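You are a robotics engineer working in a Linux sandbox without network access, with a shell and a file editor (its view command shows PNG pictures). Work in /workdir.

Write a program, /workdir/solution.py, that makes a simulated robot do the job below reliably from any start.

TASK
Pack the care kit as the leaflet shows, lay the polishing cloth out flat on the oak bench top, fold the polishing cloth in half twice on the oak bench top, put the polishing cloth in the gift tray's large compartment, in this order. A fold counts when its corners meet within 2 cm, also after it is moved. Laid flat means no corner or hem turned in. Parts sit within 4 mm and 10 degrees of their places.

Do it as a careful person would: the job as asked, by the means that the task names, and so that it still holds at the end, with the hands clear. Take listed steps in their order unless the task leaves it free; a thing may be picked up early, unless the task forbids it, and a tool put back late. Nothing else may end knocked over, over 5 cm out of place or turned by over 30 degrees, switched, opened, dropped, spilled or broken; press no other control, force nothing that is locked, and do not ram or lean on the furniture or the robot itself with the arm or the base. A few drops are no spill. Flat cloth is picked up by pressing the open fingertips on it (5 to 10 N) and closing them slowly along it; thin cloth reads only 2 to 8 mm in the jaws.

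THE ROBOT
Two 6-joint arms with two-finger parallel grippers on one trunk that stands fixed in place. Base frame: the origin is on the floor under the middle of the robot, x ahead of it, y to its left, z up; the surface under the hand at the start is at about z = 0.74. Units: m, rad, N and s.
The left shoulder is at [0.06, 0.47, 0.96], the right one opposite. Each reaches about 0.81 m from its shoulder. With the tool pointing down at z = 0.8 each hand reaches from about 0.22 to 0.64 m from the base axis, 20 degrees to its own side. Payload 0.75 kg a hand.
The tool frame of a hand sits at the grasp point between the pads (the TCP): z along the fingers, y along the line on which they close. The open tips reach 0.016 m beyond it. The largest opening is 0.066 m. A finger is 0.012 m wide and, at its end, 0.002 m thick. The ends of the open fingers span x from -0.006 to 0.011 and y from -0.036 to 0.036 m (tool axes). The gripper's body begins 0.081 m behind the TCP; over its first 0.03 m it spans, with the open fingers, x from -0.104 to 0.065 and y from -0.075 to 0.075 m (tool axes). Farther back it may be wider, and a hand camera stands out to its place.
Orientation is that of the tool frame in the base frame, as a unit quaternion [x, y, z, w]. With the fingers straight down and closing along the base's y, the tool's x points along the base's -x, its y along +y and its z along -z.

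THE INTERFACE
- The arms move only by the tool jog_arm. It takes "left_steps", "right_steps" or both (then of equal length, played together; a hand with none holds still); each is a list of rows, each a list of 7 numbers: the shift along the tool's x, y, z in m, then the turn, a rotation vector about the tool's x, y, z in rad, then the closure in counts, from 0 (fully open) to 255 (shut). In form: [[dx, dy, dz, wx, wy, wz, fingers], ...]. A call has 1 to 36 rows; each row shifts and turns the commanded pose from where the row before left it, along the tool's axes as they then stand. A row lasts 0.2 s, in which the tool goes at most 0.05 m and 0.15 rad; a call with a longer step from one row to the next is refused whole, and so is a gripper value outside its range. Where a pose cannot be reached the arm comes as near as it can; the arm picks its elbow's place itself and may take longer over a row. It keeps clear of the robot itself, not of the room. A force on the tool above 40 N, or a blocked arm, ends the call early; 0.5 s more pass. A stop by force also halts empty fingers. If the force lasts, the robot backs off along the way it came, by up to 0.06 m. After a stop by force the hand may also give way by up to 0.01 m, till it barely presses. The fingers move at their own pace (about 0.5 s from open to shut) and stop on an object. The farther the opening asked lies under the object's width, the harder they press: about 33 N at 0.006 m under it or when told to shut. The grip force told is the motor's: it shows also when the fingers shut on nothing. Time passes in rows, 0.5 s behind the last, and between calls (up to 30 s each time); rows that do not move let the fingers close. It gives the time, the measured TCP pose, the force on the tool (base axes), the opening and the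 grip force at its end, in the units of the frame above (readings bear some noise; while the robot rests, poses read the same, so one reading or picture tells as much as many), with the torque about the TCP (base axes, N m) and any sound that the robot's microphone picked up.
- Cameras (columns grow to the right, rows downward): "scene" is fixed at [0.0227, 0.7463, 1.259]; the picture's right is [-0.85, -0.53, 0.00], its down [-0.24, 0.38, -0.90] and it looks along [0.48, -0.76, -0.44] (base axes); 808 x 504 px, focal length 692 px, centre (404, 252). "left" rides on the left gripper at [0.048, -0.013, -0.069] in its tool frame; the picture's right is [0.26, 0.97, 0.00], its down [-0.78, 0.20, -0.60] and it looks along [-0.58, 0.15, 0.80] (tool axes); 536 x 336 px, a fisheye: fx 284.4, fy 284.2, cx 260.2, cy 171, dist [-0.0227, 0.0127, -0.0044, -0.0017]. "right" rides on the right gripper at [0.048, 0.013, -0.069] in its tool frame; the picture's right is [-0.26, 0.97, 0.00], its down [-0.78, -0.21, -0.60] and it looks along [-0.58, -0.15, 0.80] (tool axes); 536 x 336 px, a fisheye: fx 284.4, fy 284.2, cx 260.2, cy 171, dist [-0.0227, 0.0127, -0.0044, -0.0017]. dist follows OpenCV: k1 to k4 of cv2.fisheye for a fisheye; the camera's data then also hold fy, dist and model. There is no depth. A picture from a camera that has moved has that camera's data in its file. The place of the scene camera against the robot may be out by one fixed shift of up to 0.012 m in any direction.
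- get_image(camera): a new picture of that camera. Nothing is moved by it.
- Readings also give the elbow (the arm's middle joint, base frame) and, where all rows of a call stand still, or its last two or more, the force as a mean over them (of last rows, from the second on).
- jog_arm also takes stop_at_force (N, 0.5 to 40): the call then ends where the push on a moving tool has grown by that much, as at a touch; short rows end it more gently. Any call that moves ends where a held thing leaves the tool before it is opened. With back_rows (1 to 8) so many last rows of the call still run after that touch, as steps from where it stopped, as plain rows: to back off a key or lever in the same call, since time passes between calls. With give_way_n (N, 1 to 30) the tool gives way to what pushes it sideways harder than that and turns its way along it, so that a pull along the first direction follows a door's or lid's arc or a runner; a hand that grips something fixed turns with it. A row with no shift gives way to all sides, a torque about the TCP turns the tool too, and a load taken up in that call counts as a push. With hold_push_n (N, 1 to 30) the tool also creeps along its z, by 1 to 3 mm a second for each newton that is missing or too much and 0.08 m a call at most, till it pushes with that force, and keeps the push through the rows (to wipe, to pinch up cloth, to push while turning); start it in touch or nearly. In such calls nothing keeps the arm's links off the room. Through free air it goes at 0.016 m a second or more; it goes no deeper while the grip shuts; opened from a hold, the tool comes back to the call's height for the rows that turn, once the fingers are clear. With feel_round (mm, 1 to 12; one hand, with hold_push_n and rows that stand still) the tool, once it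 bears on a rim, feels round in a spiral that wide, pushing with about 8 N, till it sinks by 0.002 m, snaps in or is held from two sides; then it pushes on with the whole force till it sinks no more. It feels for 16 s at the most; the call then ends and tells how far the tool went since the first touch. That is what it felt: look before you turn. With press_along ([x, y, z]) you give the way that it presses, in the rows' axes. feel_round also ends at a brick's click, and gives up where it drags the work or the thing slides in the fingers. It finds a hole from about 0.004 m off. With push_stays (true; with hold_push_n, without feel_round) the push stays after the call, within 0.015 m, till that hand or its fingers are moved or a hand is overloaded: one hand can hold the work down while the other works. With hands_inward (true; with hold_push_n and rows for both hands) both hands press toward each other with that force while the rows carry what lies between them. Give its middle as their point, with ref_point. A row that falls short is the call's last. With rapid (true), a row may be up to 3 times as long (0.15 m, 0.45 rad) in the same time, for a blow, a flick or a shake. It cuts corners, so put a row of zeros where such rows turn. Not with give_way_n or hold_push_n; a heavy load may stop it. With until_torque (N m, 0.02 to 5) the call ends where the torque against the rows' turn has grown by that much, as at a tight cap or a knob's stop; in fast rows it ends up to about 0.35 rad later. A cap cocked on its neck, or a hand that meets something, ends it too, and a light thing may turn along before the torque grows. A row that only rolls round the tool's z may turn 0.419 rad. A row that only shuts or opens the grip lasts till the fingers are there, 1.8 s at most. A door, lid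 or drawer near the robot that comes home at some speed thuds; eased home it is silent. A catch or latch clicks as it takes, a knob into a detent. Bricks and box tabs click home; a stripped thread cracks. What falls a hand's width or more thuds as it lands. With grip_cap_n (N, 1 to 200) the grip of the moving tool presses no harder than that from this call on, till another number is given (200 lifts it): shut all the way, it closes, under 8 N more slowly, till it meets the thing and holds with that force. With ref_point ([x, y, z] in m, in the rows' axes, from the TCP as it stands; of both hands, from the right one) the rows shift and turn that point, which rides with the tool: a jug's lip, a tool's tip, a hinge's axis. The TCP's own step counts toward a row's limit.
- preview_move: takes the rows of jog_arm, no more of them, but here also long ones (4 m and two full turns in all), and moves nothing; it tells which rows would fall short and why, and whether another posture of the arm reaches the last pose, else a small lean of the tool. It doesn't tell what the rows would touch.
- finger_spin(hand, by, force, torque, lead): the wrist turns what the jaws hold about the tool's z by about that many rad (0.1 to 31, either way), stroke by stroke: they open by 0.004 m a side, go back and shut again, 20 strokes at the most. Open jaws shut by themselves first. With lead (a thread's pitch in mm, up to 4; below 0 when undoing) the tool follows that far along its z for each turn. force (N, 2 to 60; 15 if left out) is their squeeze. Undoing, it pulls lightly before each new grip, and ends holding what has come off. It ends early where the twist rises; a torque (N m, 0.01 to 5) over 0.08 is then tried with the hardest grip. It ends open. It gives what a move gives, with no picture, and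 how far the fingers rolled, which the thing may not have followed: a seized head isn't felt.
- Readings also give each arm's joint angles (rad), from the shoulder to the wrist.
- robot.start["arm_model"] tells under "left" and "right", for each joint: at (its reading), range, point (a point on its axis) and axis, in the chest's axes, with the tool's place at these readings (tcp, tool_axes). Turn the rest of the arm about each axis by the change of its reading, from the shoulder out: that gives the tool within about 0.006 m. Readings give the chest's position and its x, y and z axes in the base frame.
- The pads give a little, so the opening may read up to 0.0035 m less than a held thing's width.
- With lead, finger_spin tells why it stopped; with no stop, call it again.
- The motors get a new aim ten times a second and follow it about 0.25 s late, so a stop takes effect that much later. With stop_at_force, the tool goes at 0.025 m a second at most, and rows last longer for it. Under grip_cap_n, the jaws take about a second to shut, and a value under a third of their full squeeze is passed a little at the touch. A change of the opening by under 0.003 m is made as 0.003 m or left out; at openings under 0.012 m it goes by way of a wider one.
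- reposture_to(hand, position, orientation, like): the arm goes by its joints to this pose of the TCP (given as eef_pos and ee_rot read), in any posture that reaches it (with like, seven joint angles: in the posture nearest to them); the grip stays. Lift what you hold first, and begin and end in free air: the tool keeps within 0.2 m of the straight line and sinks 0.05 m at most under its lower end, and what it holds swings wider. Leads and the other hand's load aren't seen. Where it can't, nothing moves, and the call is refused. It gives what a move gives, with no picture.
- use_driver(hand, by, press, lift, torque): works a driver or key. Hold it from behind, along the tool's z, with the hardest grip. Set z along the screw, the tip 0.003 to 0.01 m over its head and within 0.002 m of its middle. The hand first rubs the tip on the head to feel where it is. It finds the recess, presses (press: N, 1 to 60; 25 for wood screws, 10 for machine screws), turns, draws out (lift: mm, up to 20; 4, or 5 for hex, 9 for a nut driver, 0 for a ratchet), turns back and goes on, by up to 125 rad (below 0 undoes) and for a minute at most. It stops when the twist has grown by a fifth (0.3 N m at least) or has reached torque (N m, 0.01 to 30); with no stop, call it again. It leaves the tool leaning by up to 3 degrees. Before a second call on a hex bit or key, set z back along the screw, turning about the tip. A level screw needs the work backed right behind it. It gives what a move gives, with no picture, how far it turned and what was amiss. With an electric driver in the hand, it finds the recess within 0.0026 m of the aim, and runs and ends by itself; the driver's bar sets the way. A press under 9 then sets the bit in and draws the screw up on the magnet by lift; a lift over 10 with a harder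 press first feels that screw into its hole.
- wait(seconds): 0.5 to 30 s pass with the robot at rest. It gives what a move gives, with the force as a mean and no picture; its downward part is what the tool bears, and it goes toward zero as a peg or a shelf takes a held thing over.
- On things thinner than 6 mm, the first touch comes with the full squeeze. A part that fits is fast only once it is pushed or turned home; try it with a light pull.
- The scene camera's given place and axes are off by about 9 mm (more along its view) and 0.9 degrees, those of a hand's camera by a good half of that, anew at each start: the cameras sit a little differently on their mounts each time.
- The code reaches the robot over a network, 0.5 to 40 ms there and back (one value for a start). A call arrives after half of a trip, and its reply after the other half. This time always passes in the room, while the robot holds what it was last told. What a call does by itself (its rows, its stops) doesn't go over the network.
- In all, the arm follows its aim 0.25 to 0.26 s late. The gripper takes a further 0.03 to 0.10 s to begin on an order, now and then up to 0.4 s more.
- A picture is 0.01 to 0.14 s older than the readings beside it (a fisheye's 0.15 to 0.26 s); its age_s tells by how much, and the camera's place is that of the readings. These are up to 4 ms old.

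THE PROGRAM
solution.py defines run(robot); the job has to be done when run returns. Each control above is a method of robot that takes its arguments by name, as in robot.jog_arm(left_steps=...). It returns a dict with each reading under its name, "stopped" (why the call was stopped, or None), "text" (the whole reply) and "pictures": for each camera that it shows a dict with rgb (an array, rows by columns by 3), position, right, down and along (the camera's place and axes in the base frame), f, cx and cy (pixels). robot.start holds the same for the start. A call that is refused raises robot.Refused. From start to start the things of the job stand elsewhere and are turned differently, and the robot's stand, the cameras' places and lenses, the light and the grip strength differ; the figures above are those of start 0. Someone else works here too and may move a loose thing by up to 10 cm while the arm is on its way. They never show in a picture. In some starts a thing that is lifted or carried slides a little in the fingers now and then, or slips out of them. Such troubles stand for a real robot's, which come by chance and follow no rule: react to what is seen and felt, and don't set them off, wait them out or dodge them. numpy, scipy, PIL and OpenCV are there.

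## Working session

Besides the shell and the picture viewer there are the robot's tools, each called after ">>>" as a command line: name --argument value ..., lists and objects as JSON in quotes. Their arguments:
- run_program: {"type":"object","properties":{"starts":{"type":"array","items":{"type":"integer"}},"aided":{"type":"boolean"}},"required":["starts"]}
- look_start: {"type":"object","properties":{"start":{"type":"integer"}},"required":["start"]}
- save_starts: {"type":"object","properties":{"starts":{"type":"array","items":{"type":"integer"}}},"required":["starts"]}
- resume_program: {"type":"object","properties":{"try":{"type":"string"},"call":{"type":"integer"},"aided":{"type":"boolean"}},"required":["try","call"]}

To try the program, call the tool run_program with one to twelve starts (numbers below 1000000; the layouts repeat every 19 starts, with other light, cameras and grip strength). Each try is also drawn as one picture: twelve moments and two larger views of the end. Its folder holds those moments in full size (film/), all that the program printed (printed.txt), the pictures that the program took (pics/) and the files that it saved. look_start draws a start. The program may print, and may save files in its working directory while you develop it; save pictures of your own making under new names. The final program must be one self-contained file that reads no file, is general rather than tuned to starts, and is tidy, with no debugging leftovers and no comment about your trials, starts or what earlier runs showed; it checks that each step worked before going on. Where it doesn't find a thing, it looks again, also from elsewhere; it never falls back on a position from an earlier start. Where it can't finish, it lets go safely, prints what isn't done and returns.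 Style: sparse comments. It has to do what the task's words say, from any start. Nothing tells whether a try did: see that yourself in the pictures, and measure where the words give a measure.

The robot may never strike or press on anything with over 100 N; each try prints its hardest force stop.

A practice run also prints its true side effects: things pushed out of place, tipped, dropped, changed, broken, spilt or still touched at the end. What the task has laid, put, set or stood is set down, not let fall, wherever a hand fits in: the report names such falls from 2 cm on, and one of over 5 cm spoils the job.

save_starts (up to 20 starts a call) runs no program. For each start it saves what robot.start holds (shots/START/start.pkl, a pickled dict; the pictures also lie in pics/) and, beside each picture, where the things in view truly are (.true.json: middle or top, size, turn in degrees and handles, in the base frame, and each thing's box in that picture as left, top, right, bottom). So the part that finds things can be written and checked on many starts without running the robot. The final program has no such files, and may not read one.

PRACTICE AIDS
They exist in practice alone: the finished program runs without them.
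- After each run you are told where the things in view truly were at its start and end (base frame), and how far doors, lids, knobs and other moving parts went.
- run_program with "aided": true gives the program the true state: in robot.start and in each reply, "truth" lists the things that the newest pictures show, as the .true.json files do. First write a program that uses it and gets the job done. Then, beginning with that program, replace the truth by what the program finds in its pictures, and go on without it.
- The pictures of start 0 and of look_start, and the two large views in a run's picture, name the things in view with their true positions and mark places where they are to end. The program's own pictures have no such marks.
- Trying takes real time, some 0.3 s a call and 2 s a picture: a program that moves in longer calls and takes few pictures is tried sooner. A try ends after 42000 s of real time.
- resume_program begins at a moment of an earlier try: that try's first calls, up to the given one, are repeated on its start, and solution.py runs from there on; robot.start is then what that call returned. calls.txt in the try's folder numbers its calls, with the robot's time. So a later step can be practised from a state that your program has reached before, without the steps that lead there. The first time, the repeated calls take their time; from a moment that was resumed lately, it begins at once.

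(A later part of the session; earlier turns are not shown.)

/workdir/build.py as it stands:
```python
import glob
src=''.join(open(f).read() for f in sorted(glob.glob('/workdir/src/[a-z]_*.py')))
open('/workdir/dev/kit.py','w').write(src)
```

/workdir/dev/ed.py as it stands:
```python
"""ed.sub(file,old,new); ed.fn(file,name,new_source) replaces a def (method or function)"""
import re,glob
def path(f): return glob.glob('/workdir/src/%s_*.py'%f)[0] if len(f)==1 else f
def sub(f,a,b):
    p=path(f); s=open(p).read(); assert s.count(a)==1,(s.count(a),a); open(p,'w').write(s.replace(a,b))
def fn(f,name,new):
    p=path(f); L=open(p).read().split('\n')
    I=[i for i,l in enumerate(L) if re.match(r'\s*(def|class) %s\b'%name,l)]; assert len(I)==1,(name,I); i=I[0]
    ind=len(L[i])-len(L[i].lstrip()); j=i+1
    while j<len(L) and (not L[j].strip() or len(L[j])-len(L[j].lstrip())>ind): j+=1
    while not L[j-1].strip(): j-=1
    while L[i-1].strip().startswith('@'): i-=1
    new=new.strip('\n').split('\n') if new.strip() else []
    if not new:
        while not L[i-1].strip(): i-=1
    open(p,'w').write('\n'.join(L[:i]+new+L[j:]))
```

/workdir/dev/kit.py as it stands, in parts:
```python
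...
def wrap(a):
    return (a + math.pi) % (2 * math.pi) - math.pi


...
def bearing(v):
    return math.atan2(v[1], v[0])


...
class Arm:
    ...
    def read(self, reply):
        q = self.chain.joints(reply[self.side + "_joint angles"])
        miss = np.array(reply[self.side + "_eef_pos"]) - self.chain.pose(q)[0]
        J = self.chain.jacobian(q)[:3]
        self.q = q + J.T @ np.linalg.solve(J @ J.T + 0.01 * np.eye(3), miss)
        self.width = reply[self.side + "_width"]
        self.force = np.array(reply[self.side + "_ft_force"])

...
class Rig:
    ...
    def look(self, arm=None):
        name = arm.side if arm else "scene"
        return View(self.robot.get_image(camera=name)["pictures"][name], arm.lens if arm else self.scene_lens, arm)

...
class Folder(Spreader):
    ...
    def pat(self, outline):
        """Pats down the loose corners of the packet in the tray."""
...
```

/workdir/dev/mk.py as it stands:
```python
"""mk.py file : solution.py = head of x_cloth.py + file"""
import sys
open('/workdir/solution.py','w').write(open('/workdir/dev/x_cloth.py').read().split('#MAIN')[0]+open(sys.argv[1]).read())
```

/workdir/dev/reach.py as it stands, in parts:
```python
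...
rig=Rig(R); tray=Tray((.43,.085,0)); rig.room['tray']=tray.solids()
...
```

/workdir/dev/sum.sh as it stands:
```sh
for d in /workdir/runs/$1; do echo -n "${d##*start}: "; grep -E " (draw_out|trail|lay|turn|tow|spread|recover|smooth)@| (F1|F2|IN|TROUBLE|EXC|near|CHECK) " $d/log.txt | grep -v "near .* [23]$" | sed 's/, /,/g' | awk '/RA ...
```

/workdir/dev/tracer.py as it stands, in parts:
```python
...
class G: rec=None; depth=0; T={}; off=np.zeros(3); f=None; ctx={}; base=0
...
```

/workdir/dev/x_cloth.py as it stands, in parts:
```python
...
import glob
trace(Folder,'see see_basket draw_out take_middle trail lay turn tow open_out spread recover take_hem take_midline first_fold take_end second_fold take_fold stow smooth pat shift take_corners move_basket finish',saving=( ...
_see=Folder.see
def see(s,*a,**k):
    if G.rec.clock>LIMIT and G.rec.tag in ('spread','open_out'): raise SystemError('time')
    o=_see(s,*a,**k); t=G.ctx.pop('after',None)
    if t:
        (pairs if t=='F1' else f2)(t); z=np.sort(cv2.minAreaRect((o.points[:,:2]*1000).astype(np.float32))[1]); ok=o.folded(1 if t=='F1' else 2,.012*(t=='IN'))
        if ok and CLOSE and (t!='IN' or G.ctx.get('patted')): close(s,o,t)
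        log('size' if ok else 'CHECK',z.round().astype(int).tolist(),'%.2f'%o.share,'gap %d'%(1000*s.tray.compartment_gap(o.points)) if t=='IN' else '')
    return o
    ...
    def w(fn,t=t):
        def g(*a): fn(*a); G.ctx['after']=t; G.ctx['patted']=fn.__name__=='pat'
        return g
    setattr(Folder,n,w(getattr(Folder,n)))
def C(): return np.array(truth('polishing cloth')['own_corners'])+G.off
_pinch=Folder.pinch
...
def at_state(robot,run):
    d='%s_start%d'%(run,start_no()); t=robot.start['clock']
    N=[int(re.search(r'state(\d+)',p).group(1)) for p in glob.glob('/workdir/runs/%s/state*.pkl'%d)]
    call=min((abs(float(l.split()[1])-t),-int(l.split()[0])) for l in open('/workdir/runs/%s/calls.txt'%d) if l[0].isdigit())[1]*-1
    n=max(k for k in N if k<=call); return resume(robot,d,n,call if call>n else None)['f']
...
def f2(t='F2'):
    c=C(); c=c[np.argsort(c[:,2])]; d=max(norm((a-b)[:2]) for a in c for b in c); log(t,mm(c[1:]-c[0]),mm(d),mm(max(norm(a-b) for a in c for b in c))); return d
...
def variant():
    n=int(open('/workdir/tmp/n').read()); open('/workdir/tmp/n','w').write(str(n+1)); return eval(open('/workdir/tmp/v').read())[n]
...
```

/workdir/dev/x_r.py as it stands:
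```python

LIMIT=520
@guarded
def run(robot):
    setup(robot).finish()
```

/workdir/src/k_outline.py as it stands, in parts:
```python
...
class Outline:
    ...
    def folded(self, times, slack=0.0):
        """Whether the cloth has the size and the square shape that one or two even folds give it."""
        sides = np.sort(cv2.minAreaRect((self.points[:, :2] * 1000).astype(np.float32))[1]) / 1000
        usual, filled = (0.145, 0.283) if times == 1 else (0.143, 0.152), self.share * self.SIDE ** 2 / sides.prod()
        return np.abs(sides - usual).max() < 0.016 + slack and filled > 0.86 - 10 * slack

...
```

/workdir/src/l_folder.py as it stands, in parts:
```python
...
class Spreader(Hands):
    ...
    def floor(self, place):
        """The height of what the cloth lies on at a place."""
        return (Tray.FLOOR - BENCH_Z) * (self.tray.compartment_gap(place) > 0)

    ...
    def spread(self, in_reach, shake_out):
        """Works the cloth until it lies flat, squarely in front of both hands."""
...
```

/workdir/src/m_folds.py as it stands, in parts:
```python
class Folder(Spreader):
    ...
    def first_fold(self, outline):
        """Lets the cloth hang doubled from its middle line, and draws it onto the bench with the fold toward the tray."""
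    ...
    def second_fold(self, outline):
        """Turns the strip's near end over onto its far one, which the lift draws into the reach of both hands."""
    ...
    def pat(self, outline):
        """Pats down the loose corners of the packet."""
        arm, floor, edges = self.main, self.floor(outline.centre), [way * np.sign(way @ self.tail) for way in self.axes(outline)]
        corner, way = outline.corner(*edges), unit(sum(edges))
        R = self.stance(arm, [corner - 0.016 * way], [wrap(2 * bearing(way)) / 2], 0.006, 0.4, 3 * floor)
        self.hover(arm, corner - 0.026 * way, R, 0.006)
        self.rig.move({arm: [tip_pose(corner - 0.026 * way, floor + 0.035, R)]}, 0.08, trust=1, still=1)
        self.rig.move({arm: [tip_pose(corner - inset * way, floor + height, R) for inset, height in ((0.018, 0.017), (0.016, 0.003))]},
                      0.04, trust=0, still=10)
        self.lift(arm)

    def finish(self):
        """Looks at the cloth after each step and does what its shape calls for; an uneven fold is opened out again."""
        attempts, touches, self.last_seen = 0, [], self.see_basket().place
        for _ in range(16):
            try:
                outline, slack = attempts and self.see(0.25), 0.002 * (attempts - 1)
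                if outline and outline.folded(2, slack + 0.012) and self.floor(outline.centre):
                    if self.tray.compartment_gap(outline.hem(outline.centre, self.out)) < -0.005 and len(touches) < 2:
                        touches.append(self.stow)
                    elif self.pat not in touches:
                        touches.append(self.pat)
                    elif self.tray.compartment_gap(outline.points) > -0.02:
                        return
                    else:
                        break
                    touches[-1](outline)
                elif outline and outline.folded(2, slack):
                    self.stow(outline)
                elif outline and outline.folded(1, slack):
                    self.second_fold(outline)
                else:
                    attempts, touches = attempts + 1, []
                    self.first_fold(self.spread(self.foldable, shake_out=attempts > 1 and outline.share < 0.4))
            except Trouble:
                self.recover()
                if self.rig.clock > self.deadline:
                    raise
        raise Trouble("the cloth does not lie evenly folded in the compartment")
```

```bash
cd /workdir/dev; python3 - <<'EOF'
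from ed import *
sub('m','''[wrap(2 * bearing(way)) / 2], 0.006, 0.4, 3 * floor)''','''sorted([bearing(way), bearing(-way)], key=abs), 0.006, 0.4, 3 * floor)''')
sub('m','''                elif outline and outline.folded(2, slack):
''','''                elif outline and outline.folded(2, slack):
                    with contextlib.suppress(Trouble):
                        self.pat(outline)
''')
EOF
sed -i 's/smooth pat shift/smooth pluck pat shift/' x_cloth.py
python3 - <<'EOF'
s=open('/workdir/dev/x_cloth.py').read()
s=s.replace("def g(*a): fn(*a); G.ctx['after']=t; G.ctx['patted']=fn.__name__=='pat'","""def g(*a):
            fn(*a)
            if fn.__name__=='pat' and not a[0].floor(a[1].centre): a[0].rig.look(a[0].main); f2('PAT')
            else: G.ctx['after']=t; G.ctx['patted']=fn.__name__=='pat'""")
open('/workdir/dev/x_cloth.py','w').write(s)
EOF
sed -i 's/recover|smooth)@| (F1|F2|IN/recover|smooth|pluck)@| (F1|F2|PAT|IN/' sum.sh
cat > x_v.py <<'EOF'
LIMIT=620
@guarded
def run(robot):
    V=variant(); f=at_state(robot,V); G.ctx['f']=f; f.see_basket=lambda: f.basket; f.basket.place,keep=f.basket.place,f.last_seen
    f.first_fold(f.spread(f.foldable,False)); f.second_fold(f.see(.25)); f.pat(f.see(.25))
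EOF
sed -i 's/ f.see_basket=lambda: f.basket; f.basket.place,keep=f.basket.place,f.last_seen//' x_v.py
echo 0 > ../tmp/n; echo "['117','116']" > ../tmp/v; python3 ../build.py; python3 mk.py x_r.py; python3 smoke.py 116_start4 | tail -3; python3 mk.py x_v.py
```

```text
 211  456   recover@211   w18.3/65.9 [[314,25,6],[324,27,11],[326,24,11],[323,22,8]] 0.26
 212  456  finish@0 RAISED SystemError('end of record')
 212  456  EXC SystemError('end of record') [('run', 66), ('finish', 2444), ('see', 8), ('see', 1934), ('views', 1923), ('go', 675), ('follow', 68), ('follow', 584), ('pl
```

>>> resume_program --try "117_start18" --call 111 --aided true

```text
start 18: the program ran to its end; ended at 478 s after 131 calls; force stops 0; side effects: care basket was pushed out of place; picture: runs/148_start18/film.png
truly, at the start (base frame, m): silver dip jar middle [0.404, 0.25, 0.772], turned -83.0 degrees; gem wash bottle middle [0.462, 0.25, 0.786], turned 39.0 degrees; rouge stick middle [0.344, 0.35, 0.75], turned -1.0 degrees; polish stick middle [0.411, 0.314, 0.772], turned 106.0 degrees; buffing block middle [0.3, 0.213, 0.764], turned 91.0 degrees; polishing cloth middle [0.632, -0.434, 0.759], its own corners [[0.709, -0.332, 0.781], [0.531, -0.367, 0.745], [0.547, -0.526, 0.745], [0.723, -0.481, 0.747]], 41% lying open; oak bench top top [0.645, 0.085, 0.74], turned -90.0 degrees; gift tray's large compartment top [0.396, 0.085, 0.745], turned -90.0 degrees; care goods board middle [0.44, 0.265, 0.744], turned -90.0 degrees; gift tray middle [0.43, 0.085, 0.753], turned -90.0 degrees
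truly, at the end (base frame, m): silver dip jar middle [0.404, 0.25, 0.772], turned -83.0 degrees; gem wash bottle middle [0.462, 0.25, 0.786], turned 39.0 degrees; rouge stick middle [0.344, 0.35, 0.75], turned -1.0 degrees; polish stick middle [0.411, 0.314, 0.772], turned 106.0 degrees; buffing block middle [0.3, 0.213, 0.764], turned 91.0 degrees; polishing cloth middle [0.38, -0.151, 0.745], its own corners [[0.428, -0.231, 0.741], [0.431, -0.229, 0.748], [0.427, -0.23, 0.749], [0.429, -0.225, 0.743]], 26% lying open; oak bench top top [0.645, 0.085, 0.74], turned -90.0 degrees; gift tray's large compartment top [0.396, 0.085, 0.745], turned -90.0 degrees; gift tray middle [0.43, 0.085, 0.753], turned -90.0 degrees; care goods board middle [0.44, 0.265, 0.744], turned -90.0 degrees; small basket middle [0.72, -0.478, 0.77], turned -91.0 degrees; teal t-shirt middle [0.627, 0.63, 0.766], its own corners (two of the hem, then the upper outer ends) [[0.604, 0.685, 0.746], [0.651, 0.66, 0.742], [0.593, 0.621, 0.741], [0.773, 0.632, 0.747]], the middle of its top edge [0.665, 0.591, 0.742], 20% lying open
```

>>> resume_program --try "116_start9" --call 114 --aided true

```text
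start 9: the program ran to its end; ended at 477 s after 127 calls; force stops 0; side effects: care basket was pushed out of place; picture: runs/149_start9/film.png
truly, at the start (base frame, m): silver dip jar middle [0.3, 0.265, 0.772], turned 167.0 degrees; gem wash bottle middle [0.578, 0.233, 0.786], turned 119.0 degrees; rouge stick middle [0.497, 0.294, 0.78], turned 12.0 degrees; polish stick middle [0.57, 0.353, 0.75], turned 1.0 degrees; buffing block middle [0.378, 0.333, 0.751], turned -90.0 degrees; polishing cloth middle [0.506, -0.325, 0.759], its own corners [[0.587, -0.226, 0.781], [0.408, -0.253, 0.745], [0.416, -0.413, 0.745], [0.595, -0.376, 0.747]], 40% lying open; oak bench top top [0.645, 0.085, 0.74], turned -90.0 degrees; gift tray's large compartment top [0.395, 0.085, 0.745], turned -90.0 degrees; gift tray middle [0.43, 0.085, 0.753], turned -90.0 degrees; care goods board middle [0.44, 0.265, 0.744], turned -90.0 degrees; small basket middle [0.502, -0.324, 0.77], turned -87.0 degrees; care kit leaflet middle [0.78, 0.054, 0.873], turned -105.0 degrees
truly, at the end (base frame, m): silver dip jar middle [0.3, 0.265, 0.772], turned 167.0 degrees; gem wash bottle middle [0.578, 0.233, 0.786], turned 119.0 degrees; rouge stick middle [0.497, 0.294, 0.78], turned 12.0 degrees; polish stick middle [0.57, 0.353, 0.75], turned 1.0 degrees; buffing block middle [0.378, 0.333, 0.751], turned -90.0 degrees; polishing cloth middle [0.378, -0.148, 0.746], its own corners [[0.424, -0.229, 0.741], [0.433, -0.221, 0.748], [0.436, -0.221, 0.747], [0.426, -0.224, 0.742]], 26% lying open; oak bench top top [0.645, 0.085, 0.74], turned -90.0 degrees; gift tray's large compartment top [0.395, 0.085, 0.745], turned -90.0 degrees; gift tray middle [0.43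, 0.085, 0.753], turned -90.0 degrees; care goods board middle [0.44, 0.265, 0.744], turned -90.0 degrees; small basket middle [0.719, -0.477, 0.77], turned -91.0 degrees; care kit leaflet middle [0.78, 0.054, 0.873], turned -105.0 degrees
```

```bash
cd /workdir/runs; for d in 148_* 149_*; do echo $d; grep -v "take_\|release\|pinched" $d/log.txt | cut -c1-150; done
```

```text
148_start18
 119  239   see@111  share 0.94 c[470, -207] short 17  w30.2/65.9 [[609,-350,1],[593,-87,1],[336,-76,2],[331,-342,6]] 0.98
 126  250     pinch right True 2.0 [28, 16, -7]
 135  268    smooth@130 right  w30.2/11.6 [[626,-335,1],[635,-64,1],[361,-52,1],[349,-320,6]] 0.99
 135  268   pluck@119   w30.2/11.6 [[626,-335,1],[635,-64,1],[361,-52,1],[349,-320,6]] 0.99
 141  277   see@135  share 0.94 c[490, -188] short 15  w30.2/66.0 [[626,-335,1],[635,-64,1],[361,-52,1],[349,-320,6]] 0.99
 146  289   smooth@141 right  w30.2/11.6 [[614,-317,1],[621,-49,1],[343,-32,4],[334,-304,6]] 1.00
 154  302   see@146  share 0.95 c[476, -170] short 13  w30.2/65.5 [[614,-317,1],[621,-49,1],[343,-32,4],[334,-304,6]] 1.00
 159  312   tow@154   w30.2/11.6 [[545,-322,1],[537,-56,1],[258,-56,4],[266,-329,6]] 1.00
 165  320   see@159  share 0.95 c[398, -187] short 13  w30.2/66.0 [[545,-322,1],[537,-56,1],[258,-56,4],[266,-329,6]] 1.00
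 165  320  spread@111  share 0.95 c[398, -187] short 13  w30.2/66.0 [[545,-322,1],[537,-56,1],[258,-56,4],[266,-329,6]] 1.00
 183  369  first_fold@165   w25.4/25.4 [[553,-193,1],[279,-188,10],[284,-195,6],[555,-188,8]] 0.51
 192  387  see@183  share 0.48 c[416, -128] short 78  w25.4/65.5 [[553,-193,1],[279,-188,10],[284,-195,6],[555,-188,8]] 0.51
 192  387  F1 [[-2, -5, -7], [-5, 7, 4]]
 192  387  size [144, 285] 0.48 
 197  396    turn@192   w25.4/65.5 [[608,-228,1],[333,-218,10],[337,-225,6],[610,-222,8]] 0.51
 205  407    see@197  share 0.48 c[472, -161] short 78  w25.4/65.5 [[608,-228,1],[333,-218,10],[337,-225,6],[610,-222,8]] 0.51
 205  407   shift@192  share 0.48 c[472, -161] short 78  w25.4/65.5 [[608,-228,1],[333,-218,10],[337,-225,6],[610,-222,8]] 0.51
 230  456  second_fold@192   w18.3/18.1 [[426,-229,1],[429,-222,15],[427,-224,15],[427,-223,3]] 0.25
 237  469  see@230  share 0.24 c[379, -147] short 108  w18.3/66.0 [[426,-229,1],[429,-222,15],[427,-224,15],[427,-223,3]] 0.25
 237  469  F2 [[1, 6, 2], [3, 7, 14], [1, 5, 14]] 8 16
 237  469  size [141, 145] 0.24 
 241  478  pat@237   w18.3/5.2 [[428,-228,1],[431,-226,8],[427,-227,9],[429,-222,3]] 0.26
 242  478  PAT [[1, 6, 2], [3, 2, 7], [-1, 1, 8]] 6 8
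149_start9
 120  250   see@114  share 0.89 c[457, -212] short 29  w30.5/66.1 [[601,-347,1],[559,-86,1],[322,-80,1],[323,-346,4]] 0.95
 127  260     pinch right True 1.7 [13, 30, -4]
 136  278    smooth@131 right  w30.5/12.3 [[605,-345,1],[600,-77,1],[329,-74,2],[327,-342,4]] 0.99
 136  278   pluck@120   w30.5/12.3 [[605,-345,1],[600,-77,1],[329,-74,2],[327,-342,4]] 0.99
 142  286   see@136  share 0.93 c[465, -204] short 15  w30.5/66.1 [[605,-345,1],[600,-77,1],[329,-74,2],[327,-342,4]] 0.99
 147  299   smooth@142 right  w30.5/12.0 [[605,-345,1],[600,-77,1],[327,-71,4],[327,-342,4]] 0.99
 155  311   see@147  share 0.95 c[466, -203] short 12  w30.5/66.1 [[605,-345,1],[600,-77,1],[327,-71,4],[327,-342,4]] 0.99
 160  321   tow@155   w30.5/11.8 [[545,-329,1],[533,-62,1],[257,-64,5],[267,-337,4]] 0.98
 168  333   see@160  share 0.94 c[398, -193] short 13  w30.5/65.8 [[545,-329,1],[533,-62,1],[257,-64,5],[267,-337,4]] 0.98
 168  333  spread@114  share 0.94 c[398, -193] short 13  w30.5/65.8 [[545,-329,1],[533,-62,1],[257,-64,5],[267,-337,4]] 0.98
 186  375  first_fold@168   w25.5/24.9 [[542,-191,1],[266,-182,11],[272,-189,9],[544,-190,4]] 0.51
 193  388  see@186  share 0.48 c[405, -125] short 79  w25.5/66.1 [[542,-191,1],[266,-182,11],[272,-189,9],[544,-190,4]] 0.51
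 193  388  F1 [[-2, -1, -3], [-6, 7, 2]]
 193  388  size [146, 281] 0.48 
 198  398    turn@193   w25.5/66.1 [[613,-228,1],[336,-218,11],[343,-226,9],[616,-226,4]] 0.50
 204  406    see@198  share 0.47 c[474, -165] short 78  w25.5/66.1 [[613,-228,1],[336,-218,11],[343,-226,9],[616,-226,4]] 0.50
 204  406   shift@193  share 0.47 c[474, -165] short 78  w25.5/66.1 [[613,-228,1],[336,-218,11],[343,-226,9],[616,-226,4]] 0.50
 229  454  second_fold@193   w17.9/18.2 [[417,-226,1],[427,-213,14],[425,-219,14],[419,-222,2]] 0.25
 236  467  see@229  share 0.24 c[371, -146] short 107  w17.9/65.5 [[417,-226,1],[427,-213,14],[425,-219,14],[419,-222,2]] 0.25
 236  467  F2 [[2, 4, 1], [10, 13, 13], [8, 7, 13]] 16 21
 236  467  size [143, 146] 0.24 
 240  477  pat@236   w17.9/5.3 [[418,-226,1],[427,-218,8],[430,-218,7],[420,-221,2]] 0.26
 241  477  PAT [[2, 5, 1], [12, 8, 6], [9, 8, 7]] 14 16
```

```bash
cd /workdir/dev; cat x_job.py; python3 mk.py x_job.py
```

```text
LIMIT=1e9
def pst():
    n=G.ctx.get('name'); t=truth(n)
    return '' if not t else 'T%s t%d'%(mm(np.array(t['centre'])+G.off-[0,0,.74]),t['tilt'])
Part.brief=lambda p:'%s t%.1f'%(mm(p.centre-[0,0,.74]),math.degrees(angle(p.R[:,2],UP)))
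_adv=Packer.advance
def adv(s,n): G.ctx['name']=n; return _adv(s,n)
Packer.advance=adv
_w=Packer.watch
def watch(s):
    h0=s.held; t0=s.tray.place.copy(); r=_w(s); p=s.held.carried_by(s.arm.pose()); foot=p.centre-p.R[:,2]*p.shape.half[2]*np.sign(p.R[2,2]); se=s.nearest_seat(p)
    log('  miss',((foot-s.tray.pocket(p.name))*1000).round(1),'rot',np.degrees(rotvec(p.R@se.R.T)).round(1),'dheld',((s.held.centre-h0.centre)*1000).round(1),'%.1f'%math.degrees(angle(s.held.R[:,2],h0.R[:,2])),'dtray',((s.tray.place-t0)*1000).round(1)); return r
Packer.watch=watch
_pl=Packer.plan
def plan(s,p):
    g,k=_pl(s,p); log('  plan kind',k,'lean %.0f'%math.degrees(angle(g[0][1][:,2],-UP)),'slant %.0f'%math.degrees(angle(g[2].R[:,2],-UP)),'held',mm(g[2].centre)); return g,k
Packer.plan=plan
_cf=Packer.confirm
def confirm(s,names,views):
    r=_cf(s,names,views); log('  kit' if set(names)<=s.done else 'KIT',*['%s %s %.2f'%(n[:3],mm(s.parts[n].centre-s.nearest_seat(s.parts[n]).centre),s.parts[n].support(views,s.screens(n))[0]) for n in names]); return r
Packer.confirm=confirm
trace(Packer,'advance locate take enters insert set_down release pack',saving=('advance',),state=pst)
_init=Job.__init__
def init(s,rig):
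    _init(s,rig); G.ctx=dict(f=s,job=s,quiet=('board','basket','walls'))
    if truth('gift tray'): G.off=at(s.tray.place[:2]-truth('gift tray')['centre'][:2],0)
Job.__init__=init
_fin=Folder.finish
def fin(s): G.ctx['f']=s; return _fin(s)
Folder.finish=fin
#JOB
@guarded
def run(robot):
    kit.run(begin(robot)); log('END')
```

>>> run_program --starts '[118,119,120,121,122,123,124,125,126,127,128,129]' --aided true

```text
start 118: the program ran to its end; ended at 943 s after 540 calls; force stops 0; side effects: none; picture: runs/150_start118/film.png
truly, at the start (base frame, m): silver dip jar middle [0.443, 0.265, 0.772], turned -90.0 degrees; gem wash bottle middle [0.636, 0.238, 0.755], turned 85.0 degrees; rouge stick middle [0.386, 0.287, 0.78], turned -91.0 degrees; polish stick middle [0.538, 0.344, 0.75], turned -180.0 degrees; buffing block middle [0.326, 0.265, 0.771], turned -90.0 degrees; polishing cloth middle [0.523, -0.386, 0.759], its own corners [[0.632, -0.319, 0.781], [0.454, -0.287, 0.745], [0.411, -0.441, 0.745], [0.592, -0.463, 0.747]], 40% lying open; oak bench top top [0.645, 0.085, 0.74], turned -90.0 degrees; gift tray's large compartment top [0.396, 0.085, 0.745], turned -90.0 degrees; gift tray middle [0.43, 0.085, 0.753], turned -90.0 degrees; care goods board middle [0.44, 0.265, 0.744], turned -90.0 degrees; small basket middle [0.52, -0.384, 0.77], turned -106.0 degrees
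truly, at the end (base frame, m): silver dip jar middle [0.517, 0.13, 0.769], turned -126.0 degrees; gem wash bottle middle [0.519, 0.08, 0.783], turned 63.0 degrees; rouge stick middle [0.518, 0.177, 0.777], turned -109.0 degrees; polish stick middle [0.518, -0.004, 0.777], turned -63.0 degrees; buffing block middle [0.518, 0.035, 0.768], turned 90.0 degrees; polishing cloth middle [0.398, 0.085, 0.75], its own corners [[0.323, 0.025, 0.747], [0.331, 0.024, 0.754], [0.331, 0.024, 0.75], [0.331, 0.021, 0.748]], 26% lying open; oak bench top top [0.645, 0.085, 0.74], turned -90.0 degrees; gift tray's large compartment top [0.394, 0.087, 0.745], turned -90.0 degrees; small basket middle [0.518, -0.386, 0.77], turned -106.0 degrees; care goods board middle [0.44, 0.265, 0.744], turned -90.0 degrees

start 119: the program ran to its end; ended at 930 s after 531 calls; force stops 0; side effects: none; picture: runs/150_start119/film.png
truly, at the start (base frame, m): silver dip jar middle [0.326, 0.266, 0.772], turned 96.0 degrees; gem wash bottle middle [0.583, 0.298, 0.786], turned 19.0 degrees; rouge stick middle [0.394, 0.249, 0.78], turned 176.0 degrees; polish stick middle [0.406, 0.348, 0.75], turned 2.0 degrees; buffing block middle [0.524, 0.285, 0.771], turned 37.0 degrees; polishing cloth middle [0.583, -0.443, 0.759], its own corners [[0.709, -0.42, 0.781], [0.555, -0.325, 0.745], [0.458, -0.453, 0.745], [0.619, -0.54, 0.747]], 41% lying open; oak bench top top [0.645, 0.085, 0.74], turned -90.0 degrees; gift tray's large compartment top [0.396, 0.085, 0.745], turned -90.0 degrees; gift tray middle [0.43, 0.085, 0.753], turned -90.0 degrees; care goods board middle [0.453, 0.269, 0.744], turned -88.0 degrees
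truly, at the end (base frame, m): silver dip jar middle [0.519, 0.129, 0.769], turned 91.0 degrees; gem wash bottle middle [0.519, 0.077, 0.783], turned 11.0 degrees; rouge stick middle [0.517, 0.175, 0.777], turned 166.0 degrees; polish stick middle [0.52, -0.005, 0.777], turned -90.0 degrees; buffing block middle [0.52, 0.034, 0.768], turned -90.0 degrees; polishing cloth middle [0.395, 0.079, 0.75], its own corners [[0.323, 0.018, 0.746], [0.323, 0.023, 0.757], [0.325, 0.021, 0.749], [0.327, 0.018, 0.748]], 25% lying open; oak bench top top [0.645, 0.085, 0.74], turned -90.0 degrees; gift tray's large compartment top [0.395, 0.086, 0.745], turned -90.0 degrees; care goods board middle [0.453, 0.269, 0.744], turned -88.0 degrees; small basket middle [0.578, -0.439, 0.77], turned -127.0 degrees; teal t-shirt middle [0.627, 0.63, 0.766], its own corners (two of the hem, then the upper outer ends) [[0.604, 0.685, 0.746], [0.651, 0.66, 0.742], [0.593, 0.621, 0.741], [0.773, 0.632, 0.747]], the middle of its top edge [0.665, 0.591, 0.742], 20% lying open

start 120: the program ran to its end; ended at 889 s after 502 calls; force stops 0; side effects: none; picture: runs/150_start120/film.png
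truly, at the start (base frame, m): silver dip jar middle [0.398, 0.268, 0.772], turned -91.0 degrees; gem wash bottle middle [0.582, 0.235, 0.757], turned -102.0 degrees; rouge stick middle [0.452, 0.318, 0.772], turned 114.0 degrees; polish stick middle [0.323, 0.208, 0.768], turned 129.0 degrees; buffing block middle [0.283, 0.32, 0.768], turned -52.0 degrees; polishing cloth middle [0.525, -0.379, 0.759], its own corners [[0.608, -0.282, 0.781], [0.429, -0.306, 0.745], [0.435, -0.466, 0.745], [0.614, -0.431, 0.747]], 40% lying open; oak bench top top [0.595, 0.085, 0.74], turned -90.0 degrees; gift tray's large compartment top [0.346, 0.085, 0.745], turned -90.0 degrees; gift tray middle [0.38, 0.085, 0.753], turned -90.0 degrees; small basket middle [0.522, -0.378, 0.77], turned -88.0 degrees; care goods board middle [0.394, 0.268, 0.744], turned -91.0 degrees
truly, at the end (base frame, m): silver dip jar middle [0.468, 0.127, 0.769], turned -113.0 degrees; gem wash bottle middle [0.467, 0.077, 0.783], turned -166.0 degrees; rouge stick middle [0.467, 0.174, 0.777], turned 95.0 degrees; polish stick middle [0.466, -0.005, 0.777], turned 162.0 degrees; buffing block middle [0.468, 0.033, 0.768], turned 90.0 degrees; polishing cloth middle [0.338, 0.067, 0.75], its own corners [[0.269, -0.002, 0.746], [0.269, 0.007, 0.754], [0.28, -0.003, 0.75], [0.276, -0.002, 0.749]], 26% lying open; oak bench top top [0.595, 0.085, 0.74], turned -90.0 degrees; gift tray's large compartment top [0.344, 0.085, 0.745], turned -90.0 degrees; care goods board middle [0.394, 0.269, 0.744], turned -91.0 degrees; small basket middle [0.522, -0.38, 0.77], turned -88.0 degrees; teal t-shirt middle [0.577, 0.63, 0.766], its own corners (two of the hem, then the upper outer ends) [[0.554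, 0.685, 0.746], [0.601, 0.66, 0.742], [0.543, 0.621, 0.741], [0.723, 0.632, 0.747]], the middle of its top edge [0.615, 0.591, 0.742], 20% lying open; gift tray middle [0.379, 0.085, 0.753], turned -90.0 degrees

start 121: the program ran to its end; ended at 1030 s after 594 calls; force stops 0; side effects: none; picture: runs/150_start121/film.png
truly, at the start (base frame, m): silver dip jar middle [0.443, 0.265, 0.772], turned -90.0 degrees; gem wash bottle middle [0.558, 0.294, 0.786], turned 25.0 degrees; rouge stick middle [0.544, 0.214, 0.772], turned -174.0 degrees; polish stick middle [0.38, 0.206, 0.77], turned 6.0 degrees; buffing block middle [0.326, 0.265, 0.771], turned -90.0 degrees; polishing cloth middle [0.691, -0.315, 0.759], its own corners [[0.796, -0.241, 0.781], [0.616, -0.22, 0.745], [0.582, -0.377, 0.745], [0.764, -0.387, 0.747]], 40% lying open; oak bench top top [0.645, 0.085, 0.74], turned -90.0 degrees; gift tray's large compartment top [0.396, 0.085, 0.745], turned -90.0 degrees; gift tray middle [0.43, 0.085, 0.753], turned -90.0 degrees; care goods board middle [0.44, 0.265, 0.744], turned -90.0 degrees
truly, at the end (base frame, m): silver dip jar middle [0.521, 0.128, 0.769], turned -109.0 degrees; gem wash bottle middle [0.52, 0.078, 0.783], turned 2.0 degrees; rouge stick middle [0.52, 0.174, 0.777], turned 165.0 degrees; polish stick middle [0.519, -0.007, 0.777], turned 38.0 degrees; buffing block middle [0.519, 0.034, 0.768], turned -89.0 degrees; polishing cloth middle [0.393, 0.091, 0.75], its own corners [[0.322, 0.03, 0.746], [0.322, 0.029, 0.752], [0.324, 0.026, 0.749], [0.326, 0.031, 0.748]], 26% lying open; oak bench top top [0.645, 0.085, 0.74], turned -90.0 degrees; gift tray's large compartment top [0.396,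 0.085, 0.745], turned -90.0 degrees; care goods board middle [0.44, 0.265, 0.744], turned -90.0 degrees

start 122: the program ran to its end; ended at 1506 s after 793 calls; force stops 0; side effects: none; picture: runs/150_start122/film.png
truly, at the start (base frame, m): silver dip jar middle [0.456, 0.273, 0.772], turned -86.0 degrees; gem wash bottle middle [0.516, 0.283, 0.786], turned 179.0 degrees; rouge stick middle [0.637, 0.207, 0.75], turned -170.0 degrees; polish stick middle [0.403, 0.286, 0.78], turned 180.0 degrees; buffing block middle [0.294, 0.279, 0.769], turned -131.0 degrees; polishing cloth middle [0.633, -0.456, 0.759], its own corners [[0.699, -0.346, 0.781], [0.526, -0.401, 0.745], [0.559, -0.557, 0.745], [0.73, -0.493, 0.747]], 40% lying open; oak bench top top [0.645, 0.085, 0.74], turned -90.0 degrees; gift tray's large compartment top [0.395, 0.085, 0.745], turned -90.0 degrees; gift tray middle [0.43, 0.085, 0.753], turned -90.0 degrees; care goods board middle [0.453, 0.272, 0.744], turned -86.0 degrees; care kit leaflet middle [0.79, 0.037, 0.873], turned -80.0 degrees
truly, at the end (base frame, m): silver dip jar middle [0.519, 0.129, 0.769], turned -125.0 degrees; gem wash bottle middle [0.518, 0.078, 0.783], turned 159.0 degrees; rouge stick middle [0.517, 0.175, 0.777], turned -134.0 degrees; polish stick middle [0.518, -0.005, 0.777], turned 93.0 degrees; buffing block middle [0.519, 0.035, 0.768], turned 90.0 degrees; polishing cloth middle [0.391, 0.069, 0.751], its own corners [[0.326, -0.015, 0.75], [0.318, 0.023, 0.751], [0.322, 0.023, 0.746], [0.322, -0.002, 0.752]], 28% lying open; oak bench top top [0.645, 0.085, 0.74], turned -90.0 degrees; gift tray's large compartment top [0.395, 0.085, 0.745], turned -90.0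 degrees; care goods board middle [0.453, 0.272, 0.744], turned -86.0 degrees; small basket middle [0.629, -0.455, 0.77], turned -78.0 degrees

start 123: the program ran to its end; ended at 883 s after 488 calls; force stops 0; side effects: none; picture: runs/150_start123/film.png
truly, at the start (base frame, m): silver dip jar middle [0.3, 0.265, 0.772], turned 167.0 degrees; gem wash bottle middle [0.578, 0.233, 0.786], turned 119.0 degrees; rouge stick middle [0.497, 0.294, 0.78], turned 12.0 degrees; polish stick middle [0.57, 0.352, 0.75], turned 1.0 degrees; buffing block middle [0.378, 0.333, 0.751], turned -90.0 degrees; polishing cloth middle [0.505, -0.325, 0.759], its own corners [[0.587, -0.227, 0.781], [0.408, -0.253, 0.745], [0.416, -0.413, 0.745], [0.595, -0.376, 0.747]], 40% lying open; oak bench top top [0.645, 0.085, 0.74], turned -90.0 degrees; gift tray's large compartment top [0.396, 0.085, 0.745], turned -90.0 degrees; care goods board middle [0.44, 0.265, 0.744], turned -90.0 degrees; gift tray middle [0.43, 0.085, 0.753], turned -90.0 degrees; small basket middle [0.502, -0.324, 0.77], turned -87.0 degrees
truly, at the end (base frame, m): silver dip jar middle [0.519, 0.129, 0.769], turned 68.0 degrees; gem wash bottle middle [0.52, 0.078, 0.783], turned 93.0 degrees; rouge stick middle [0.518, 0.176, 0.777], turned -28.0 degrees; polish stick middle [0.52, -0.004, 0.777], turned -63.0 degrees; buffing block middle [0.52, 0.034, 0.768], turned -90.0 degrees; polishing cloth middle [0.398, 0.078, 0.75], its own corners [[0.331, 0.012, 0.746], [0.335, 0.007, 0.754], [0.33, 0.014, 0.751], [0.341, 0.006, 0.748]], 26% lying open; oak bench top top [0.645, 0.085, 0.74], turned -90.0 degrees; gift tray's large compartment top [0.396, 0.085, 0.745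], turned -90.0 degrees; small basket middle [0.498, -0.326, 0.77], turned -87.0 degrees; care goods board middle [0.44, 0.265, 0.744], turned -90.0 degrees; teal t-shirt middle [0.627, 0.63, 0.766], its own corners (two of the hem, then the upper outer ends) [[0.604, 0.685, 0.746], [0.651, 0.66, 0.742], [0.593, 0.621, 0.741], [0.773, 0.632, 0.747]], the middle of its top edge [0.665, 0.591, 0.742], 20% lying open

start 124: the program ran to its end; ended at 1765 s after 940 calls; force stops 0; side effects: none; picture: runs/150_start124/film.png
truly, at the start (base frame, m): silver dip jar middle [0.447, 0.243, 0.772], turned -78.0 degrees; gem wash bottle middle [0.627, 0.261, 0.756], turned 88.0 degrees; rouge stick middle [0.301, 0.342, 0.75], turned 0.0 degrees; polish stick middle [0.315, 0.206, 0.77], turned 113.0 degrees; buffing block middle [0.326, 0.265, 0.771], turned -90.0 degrees; polishing cloth middle [0.592, -0.406, 0.759], its own corners [[0.633, -0.285, 0.781], [0.475, -0.374, 0.745], [0.54, -0.52, 0.745], [0.694, -0.422, 0.747]], 40% lying open; oak bench top top [0.645, 0.085, 0.74], turned -90.0 degrees; gift tray's large compartment top [0.396, 0.085, 0.745], turned -90.0 degrees; care goods board middle [0.44, 0.265, 0.744], turned -90.0 degrees; gift tray middle [0.43, 0.085, 0.753], turned -90.0 degrees; care kit leaflet middle [0.75, 0.059, 0.873], turned -93.0 degrees; small basket middle [0.588, -0.406, 0.77], turned -66.0 degrees
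truly, at the end (base frame, m): silver dip jar middle [0.518, 0.13, 0.769], turned -103.0 degrees; gem wash bottle middle [0.518, 0.079, 0.783], turned -47.0 degrees; rouge stick middle [0.517, 0.178, 0.777], turned 152.0 degrees; polish stick middle [0.518, -0.003, 0.777], turned 155.0 degrees; buffing block middle [0.517, 0.037, 0.768], turned 90.0 degrees; polishing cloth middle [0.394, 0.07, 0.75], its own corners [[0.324, -0.004, 0.747], [0.332, 0.0, 0.75], [0.331, 0.004, 0.754], [0.336, 0.006, 0.746]], 26% lying open; oak bench top top [0.645, 0.085, 0.74], turned -90.0 degrees; gift tray's large compartment top [0.394, 0.087, 0.745], turned -90.0 degrees; care goods board middle [0.437, 0.266, 0.744], turned -90.0 degrees; small basket middle [0.588, -0.402, 0.77], turned -67.0 degrees

start 125: the program ran to its end; ended at 814 s after 466 calls; force stops 0; side effects: none; picture: runs/150_start125/film.png
truly, at the start (base frame, m): silver dip jar middle [0.449, 0.317, 0.768], turned -91.0 degrees; gem wash bottle middle [0.508, 0.237, 0.786], turned 137.0 degrees; rouge stick middle [0.498, 0.298, 0.78], turned -154.0 degrees; polish stick middle [0.386, 0.204, 0.771], turned -105.0 degrees; buffing block middle [0.285, 0.256, 0.768], turned -104.0 degrees; polishing cloth middle [0.662, -0.488, 0.759], its own corners [[0.777, -0.434, 0.781], [0.604, -0.381, 0.745], [0.543, -0.529, 0.745], [0.72, -0.573, 0.747]], 41% lying open; oak bench top top [0.645, 0.085, 0.74], turned -90.0 degrees; gift tray's large compartment top [0.396, 0.085, 0.745], turned -90.0 degrees; care goods board middle [0.448, 0.265, 0.744], turned -88.0 degrees; gift tray middle [0.43, 0.085, 0.753], turned -90.0 degrees
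truly, at the end (base frame, m): silver dip jar middle [0.518, 0.129, 0.769], turned -47.0 degrees; gem wash bottle middle [0.518, 0.079, 0.783], turned 126.0 degrees; rouge stick middle [0.517, 0.177, 0.777], turned -178.0 degrees; polish stick middle [0.518, -0.004, 0.777], turned -70.0 degrees; buffing block middle [0.518, 0.037, 0.768], turned 91.0 degrees; polishing cloth middle [0.386, 0.082, 0.75], its own corners [[0.317, 0.016, 0.746], [0.32, 0.015, 0.753], [0.322, 0.016, 0.75], [0.323, 0.016, 0.748]], 25% lying open; oak bench top top [0.645, 0.085, 0.74], turned -90.0 degrees; gift tray's large compartment top [0.394, 0.086, 0.745], turned -90.0 degrees; care goods board middle [0.448, 0.266, 0.744], turned -88.0 degrees; small basket middle [0.652, -0.483, 0.77], turned -113.0 degrees; teal t-shirt middle [0.627, 0.63, 0.766], its own corners (two of the hem, then the upper outer ends) [[0.604, 0.685, 0.746], [0.651, 0.66, 0.742], [0.593, 0.621, 0.741], [0.773, 0.632, 0.747]], the middle of its top edge [0.665, 0.591, 0.742], 20% lying open

start 126: the program ran to its end; ended at 951 s after 528 calls; force stops 0; side effects: none; picture: runs/150_start126/film.png
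truly, at the start (base frame, m): silver dip jar middle [0.455, 0.251, 0.772], turned -118.0 degrees; gem wash bottle middle [0.636, 0.231, 0.755], turned -93.0 degrees; rouge stick middle [0.391, 0.206, 0.769], turned 108.0 degrees; polish stick middle [0.277, 0.283, 0.772], turned 47.0 degrees; buffing block middle [0.34, 0.315, 0.768], turned -17.0 degrees; polishing cloth middle [0.513, -0.402, 0.759], its own corners [[0.621, -0.333, 0.781], [0.442, -0.305, 0.745], [0.402, -0.459, 0.745], [0.583, -0.478, 0.747]], 41% lying open; oak bench top top [0.645, 0.085, 0.74], turned -90.0 degrees; gift tray's large compartment top [0.396, 0.085, 0.745], turned -90.0 degrees; gift tray middle [0.43, 0.085, 0.753], turned -90.0 degrees; care goods board middle [0.44, 0.265, 0.744], turned -90.0 degrees
truly, at the end (base frame, m): silver dip jar middle [0.519, 0.128, 0.769], turned -144.0 degrees; gem wash bottle middle [0.52, 0.077, 0.783], turned 137.0 degrees; rouge stick middle [0.519, 0.175, 0.777], turned 130.0 degrees; polish stick middle [0.52, -0.004, 0.777], turned 65.0 degrees; buffing block middle [0.519, 0.035, 0.77], turned 91.0 degrees; polishing cloth middle [0.396, 0.065, 0.751], its own corners [[0.334, -0.003, 0.746], [0.332, 0.0, 0.752], [0.331, 0.001, 0.75], [0.338, -0.001, 0.748]], 24% lying open; oak bench top top [0.645, 0.085, 0.74], turned -90.0 degrees; gift tray's large compartment top [0.396, 0.085, 0.745], turned -90.0 degrees; small basket middle [0.508, -0.402, 0.77], turned -105.0 degrees; care goods board middle [0.44, 0.265, 0.744], turned -90.0 degrees

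start 127: the program ran to its end; ended at 949 s after 533 calls; force stops 0; side effects: none; picture: runs/150_start127/film.png
truly, at the start (base frame, m): silver dip jar middle [0.489, 0.235, 0.772], turned 81.0 degrees; gem wash bottle middle [0.398, 0.267, 0.786], turned -148.0 degrees; rouge stick middle [0.336, 0.341, 0.75], turned 180.0 degrees; polish stick middle [0.285, 0.35, 0.75], turned 6.0 degrees; buffing block middle [0.326, 0.265, 0.771], turned -90.0 degrees; polishing cloth middle [0.705, -0.418, 0.759], its own corners [[0.786, -0.319, 0.781], [0.607, -0.347, 0.745], [0.616, -0.507, 0.745], [0.795, -0.469, 0.747]], 40% lying open; oak bench top top [0.645, 0.085, 0.74], turned -90.0 degrees; gift tray's large compartment top [0.396, 0.085, 0.745], turned -90.0 degrees; gift tray middle [0.43, 0.085, 0.753], turned -90.0 degrees; care goods board middle [0.44, 0.265, 0.744], turned -90.0 degrees
truly, at the end (base frame, m): silver dip jar middle [0.521, 0.128, 0.769], turned 56.0 degrees; gem wash bottle middle [0.521, 0.078, 0.783], turned -105.0 degrees; rouge stick middle [0.519, 0.176, 0.777], turned 42.0 degrees; polish stick middle [0.521, -0.005, 0.777], turned -164.0 degrees; buffing block middle [0.52, 0.034, 0.768], turned 89.0 degrees; polishing cloth middle [0.389, 0.08, 0.75], its own corners [[0.314, 0.021, 0.746], [0.314, 0.023, 0.754], [0.317, 0.024, 0.75], [0.319, 0.019, 0.748]], 25% lying open; oak bench top top [0.645, 0.085, 0.74], turned -90.0 degrees; gift tray's large compartment top [0.396, 0.085, 0.745], turned -90.0 degrees; care goods board middle [0.44, 0.265, 0.744], turned -90.0 degrees
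Not done: packing the care kit (not in its pocket: polish stick)

start 128: the program ran to its end; ended at 866 s after 497 calls; force stops 0; side effects: none; picture: runs/150_start128/film.png
truly, at the start (base frame, m): silver dip jar middle [0.396, 0.267, 0.772], turned -87.0 degrees; gem wash bottle middle [0.567, 0.206, 0.755], turned 38.0 degrees; rouge stick middle [0.412, 0.22, 0.772], turned -92.0 degrees; polish stick middle [0.295, 0.251, 0.78], turned 23.0 degrees; buffing block middle [0.489, 0.278, 0.771], turned -87.0 degrees; polishing cloth middle [0.67, -0.454, 0.759], its own corners [[0.745, -0.351, 0.781], [0.568, -0.389, 0.745], [0.587, -0.548, 0.745], [0.763, -0.5, 0.747]], 39% lying open; oak bench top top [0.595, 0.085, 0.74], turned -90.0 degrees; gift tray's large compartment top [0.346, 0.085, 0.745], turned -90.0 degrees; gift tray middle [0.38, 0.085, 0.753], turned -90.0 degrees; care goods board middle [0.393, 0.267, 0.744], turned -87.0 degrees; care kit leaflet middle [0.716, 0.157, 0.873], turned -87.0 degrees
truly, at the end (base frame, m): silver dip jar middle [0.468, 0.131, 0.769], turned -43.0 degrees; gem wash bottle middle [0.468, 0.078, 0.783], turned 14.0 degrees; rouge stick middle [0.468, 0.176, 0.777], turned -102.0 degrees; polish stick middle [0.466, -0.003, 0.777], turned 87.0 degrees; buffing block middle [0.467, 0.036, 0.768], turned -90.0 degrees; polishing cloth middle [0.346, 0.075, 0.749], its own corners [[0.275, 0.009, 0.746], [0.284, 0.004, 0.753], [0.285, 0.006, 0.751], [0.282, 0.01, 0.748]], 26% lying open; oak bench top top [0.595, 0.085, 0.74], turned -90.0 degrees; gift tray's large compartment top [0.344, 0.087, 0.745], turned -90.0 degrees; care goods board middle [0.392, 0.269, 0.744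], turned -87.0 degrees; teal t-shirt middle [0.577, 0.63, 0.766], its own corners (two of the hem, then the upper outer ends) [[0.554, 0.685, 0.746], [0.601, 0.66, 0.742], [0.543, 0.621, 0.741], [0.723, 0.632, 0.747]], the middle of its top edge [0.615, 0.591, 0.742], 20% lying open; small basket middle [0.661, -0.455, 0.77], turned -84.0 degrees; gift tray middle [0.379, 0.087, 0.753], turned -90.0 degrees

start 129: the program ran to its end; ended at 884 s after 510 calls; force stops 0; side effects: none; picture: runs/150_start129/film.png
truly, at the start (base frame, m): silver dip jar middle [0.51, 0.313, 0.769], turned 91.0 degrees; gem wash bottle middle [0.389, 0.298, 0.786], turned 175.0 degrees; rouge stick middle [0.514, 0.249, 0.78], turned 118.0 degrees; polish stick middle [0.433, 0.285, 0.78], turned -125.0 degrees; buffing block middle [0.267, 0.323, 0.751], turned -74.0 degrees; polishing cloth middle [0.49, -0.396, 0.759], its own corners [[0.601, -0.333, 0.781], [0.424, -0.295, 0.745], [0.375, -0.447, 0.745], [0.555, -0.476, 0.747]], 40% lying open; oak bench top top [0.645, 0.085, 0.74], turned -90.0 degrees; gift tray's large compartment top [0.396, 0.085, 0.745], turned -90.0 degrees; care goods board middle [0.443, 0.276, 0.744], turned -99.0 degrees; gift tray middle [0.43, 0.085, 0.753], turned -90.0 degrees; small basket middle [0.487, -0.394, 0.77], turned -108.0 degrees
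truly, at the end (base frame, m): silver dip jar middle [0.518, 0.129, 0.769], turned -37.0 degrees; gem wash bottle middle [0.52, 0.077, 0.783], turned -148.0 degrees; rouge stick middle [0.52, 0.175, 0.777], turned 81.0 degrees; polish stick middle [0.519, -0.005, 0.777], turned -17.0 degrees; buffing block middle [0.519, 0.033, 0.768], turned 90.0 degrees; polishing cloth middle [0.393, 0.082, 0.75], its own corners [[0.321, 0.021, 0.746], [0.322, 0.018, 0.751], [0.324, 0.018, 0.749], [0.327, 0.02, 0.747]], 26% lying open; oak bench top top [0.645, 0.085, 0.74], turned -90.0 degrees; gift tray's large compartment top [0.395, 0.085, 0.745], turned -90.0 degrees; small basket middle [0.485, -0.395, 0.77], turned -108.0 degrees; care goods board middle [0.443, 0.275, 0.744], turned -99.0 degrees
```

```bash
cd /workdir/dev; sh sum.sh '150_*' | sed 's/\[\[[^}]*\]\]//g'; cat pk.sh
```

```text
118: draw_out35 u35 w00 lay00 w98 smooth00 w00 FLAT.00(407,t680) {432  F1 } u51 {475  F2  10 13} {480  PAT  9 10} u26 {509  IN  9 11} {519  IN  9 11} recover26 recover26 recover26 
119: draw_out37 u38 w99 lay99 w99 FLAT.99(398,t674) {423  F1 } u50 {466  F2  15 23} {471  PAT  8 12} u26 {500  IN  7 13} {510  IN  6 12} recover25 recover25 recover25 
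120: draw_out32 u33 w00 lay00 w99 FLAT.99(369,t621) {394  F1 } u52 {437  F2  15 15} {442  PAT  14 14} u26 {471  IN  16 16} {481  IN  15 15} recover26 recover26 recover26 
121: draw_out38 u39 w99 lay99 smooth00 w99 FLAT.99(373,t591) recover95 smooth95 smooth95 smooth95 w94 w99 w00 FLAT.00(461,t769) {486  F1 } u50 {529  F2  10 10} {534  PAT  9 10} u26 {563  IN  5 6} {573  IN  5 6} recover26 recover26 recover26 
122: draw_out35 u35 w99 lay99 smooth98 w99 FLAT.99(377,t664) {404  F1 } u53 {447  F2  34 34} {447  CHECK [152,166] 0.27} trail34 u35 w85 lay85 w86 w86 w82 w89 w91 w88 w99 lay99 smooth99 w99 FLAT.99(658,t1234) {685  F1 } u51 {728  F2  38 40} {733  PAT  40 40} u28 {762  IN  37 37} {772  IN  39 39} recover28 recover28 recover28 
123: draw_out36 recover36 u37 w99 lay99 w00 FLAT.00(351,t605) {378  F1 } u52 {423  F2  12 20} {428  PAT  17 17} u27 {457  IN  14 17} {467  IN  14 14} recover26 recover26 recover26 
124: draw_out33 u34 w00 lay00 w99 smooth00 w00 FLAT.00(400,t686) {425  F1 } u52 {450  near right trunk -6} {451  near right trunk -6} {457  near right trunk -16} {458  near right trunk -16} {464  near right trunk -27} recover46 u52 w00 lay00 w00 FLAT.00(549,t997) {574  F1 } u50 {599  near right trunk -9} {600  near right trunk -9} {606  near right trunk -20} {607  near right trunk -20} {613  near right trunk -31} recover47 u50 {668  F2  165 166} {668  CHECK [169,172] 0.30} trail54 trail54 u55 u55 w98 lay98 smooth98 smooth98 w99 FLAT.99(803,t1493) {830  F1 } u51 {873  F2  17 17} {878  PAT  17 17} u26 {907  IN  16 16} {919  IN  16 16} recover26 recover26 recover26 
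125: draw_out36 u36 w99 lay99 w99 FLAT.99(335,t559) {360  F1 } u51 {403  F2  8 9} {408  PAT  8 9} u26 {437  IN  5 8} {447  IN  6 8} recover25 recover25 recover25 
126: draw_out37 u37 w99 lay99 w99 FLAT.99(395,t682) {420  F1 } u51 {463  F2  6 14} {468  PAT  4 8} u25 {497  IN  7 8} {507  IN  7 8} recover24 recover24 recover24 
127: draw_out33 u34 w00 lay00 w00 FLAT.00(382,t649) {407  F1 } u51 {452  F2  6 10} {457  PAT  6 9} u26 {486  IN  6 10} {496  IN  6 9} recover25 recover25 recover25 
128: draw_out37 u36 w00 lay00 w99 FLAT.99(364,t607) {389  F1 } u51 {432  F2  16 21} {437  PAT  21 23} u26 {466  IN  10 13} {476  IN  10 12} recover26 recover26 recover26 
129: draw_out33 u34 w00 lay00 w00 FLAT.00(375,t623) {402  F1 } u51 {445  F2  14 17} {450  PAT  9 9} u27 {479  IN  6 7} {489  IN  6 7} recover26 recover26 recover26 
for d in /workdir/runs/$1; do echo -n "${d##*start}: "; grep -E "RAISED|near|stopp|apart|find_tray|^ *[0-9]+ +[0-9]+  advance|enters.*False|set_down|EXC" $d/log.txt | sed -e 's/^ *[0-9]* *\([0-9]*\) *advance@\([0-9]*\) \([a-z][a-z][a-z]\).*/\3@\2(\1)/' -e 's/^ *[0-9]* *[0-9]* *//' -e 's/ w[0-9.]*\/.*//' -e 's/RAISED/!/; s/Trouble//' | grep -v "^insert.*!\|^EXC.*cap\|^EXC.*time" | cut -c1-${2:-60} | head -22 | tr '\n' ';' | tr -s ' '; echo; done
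```

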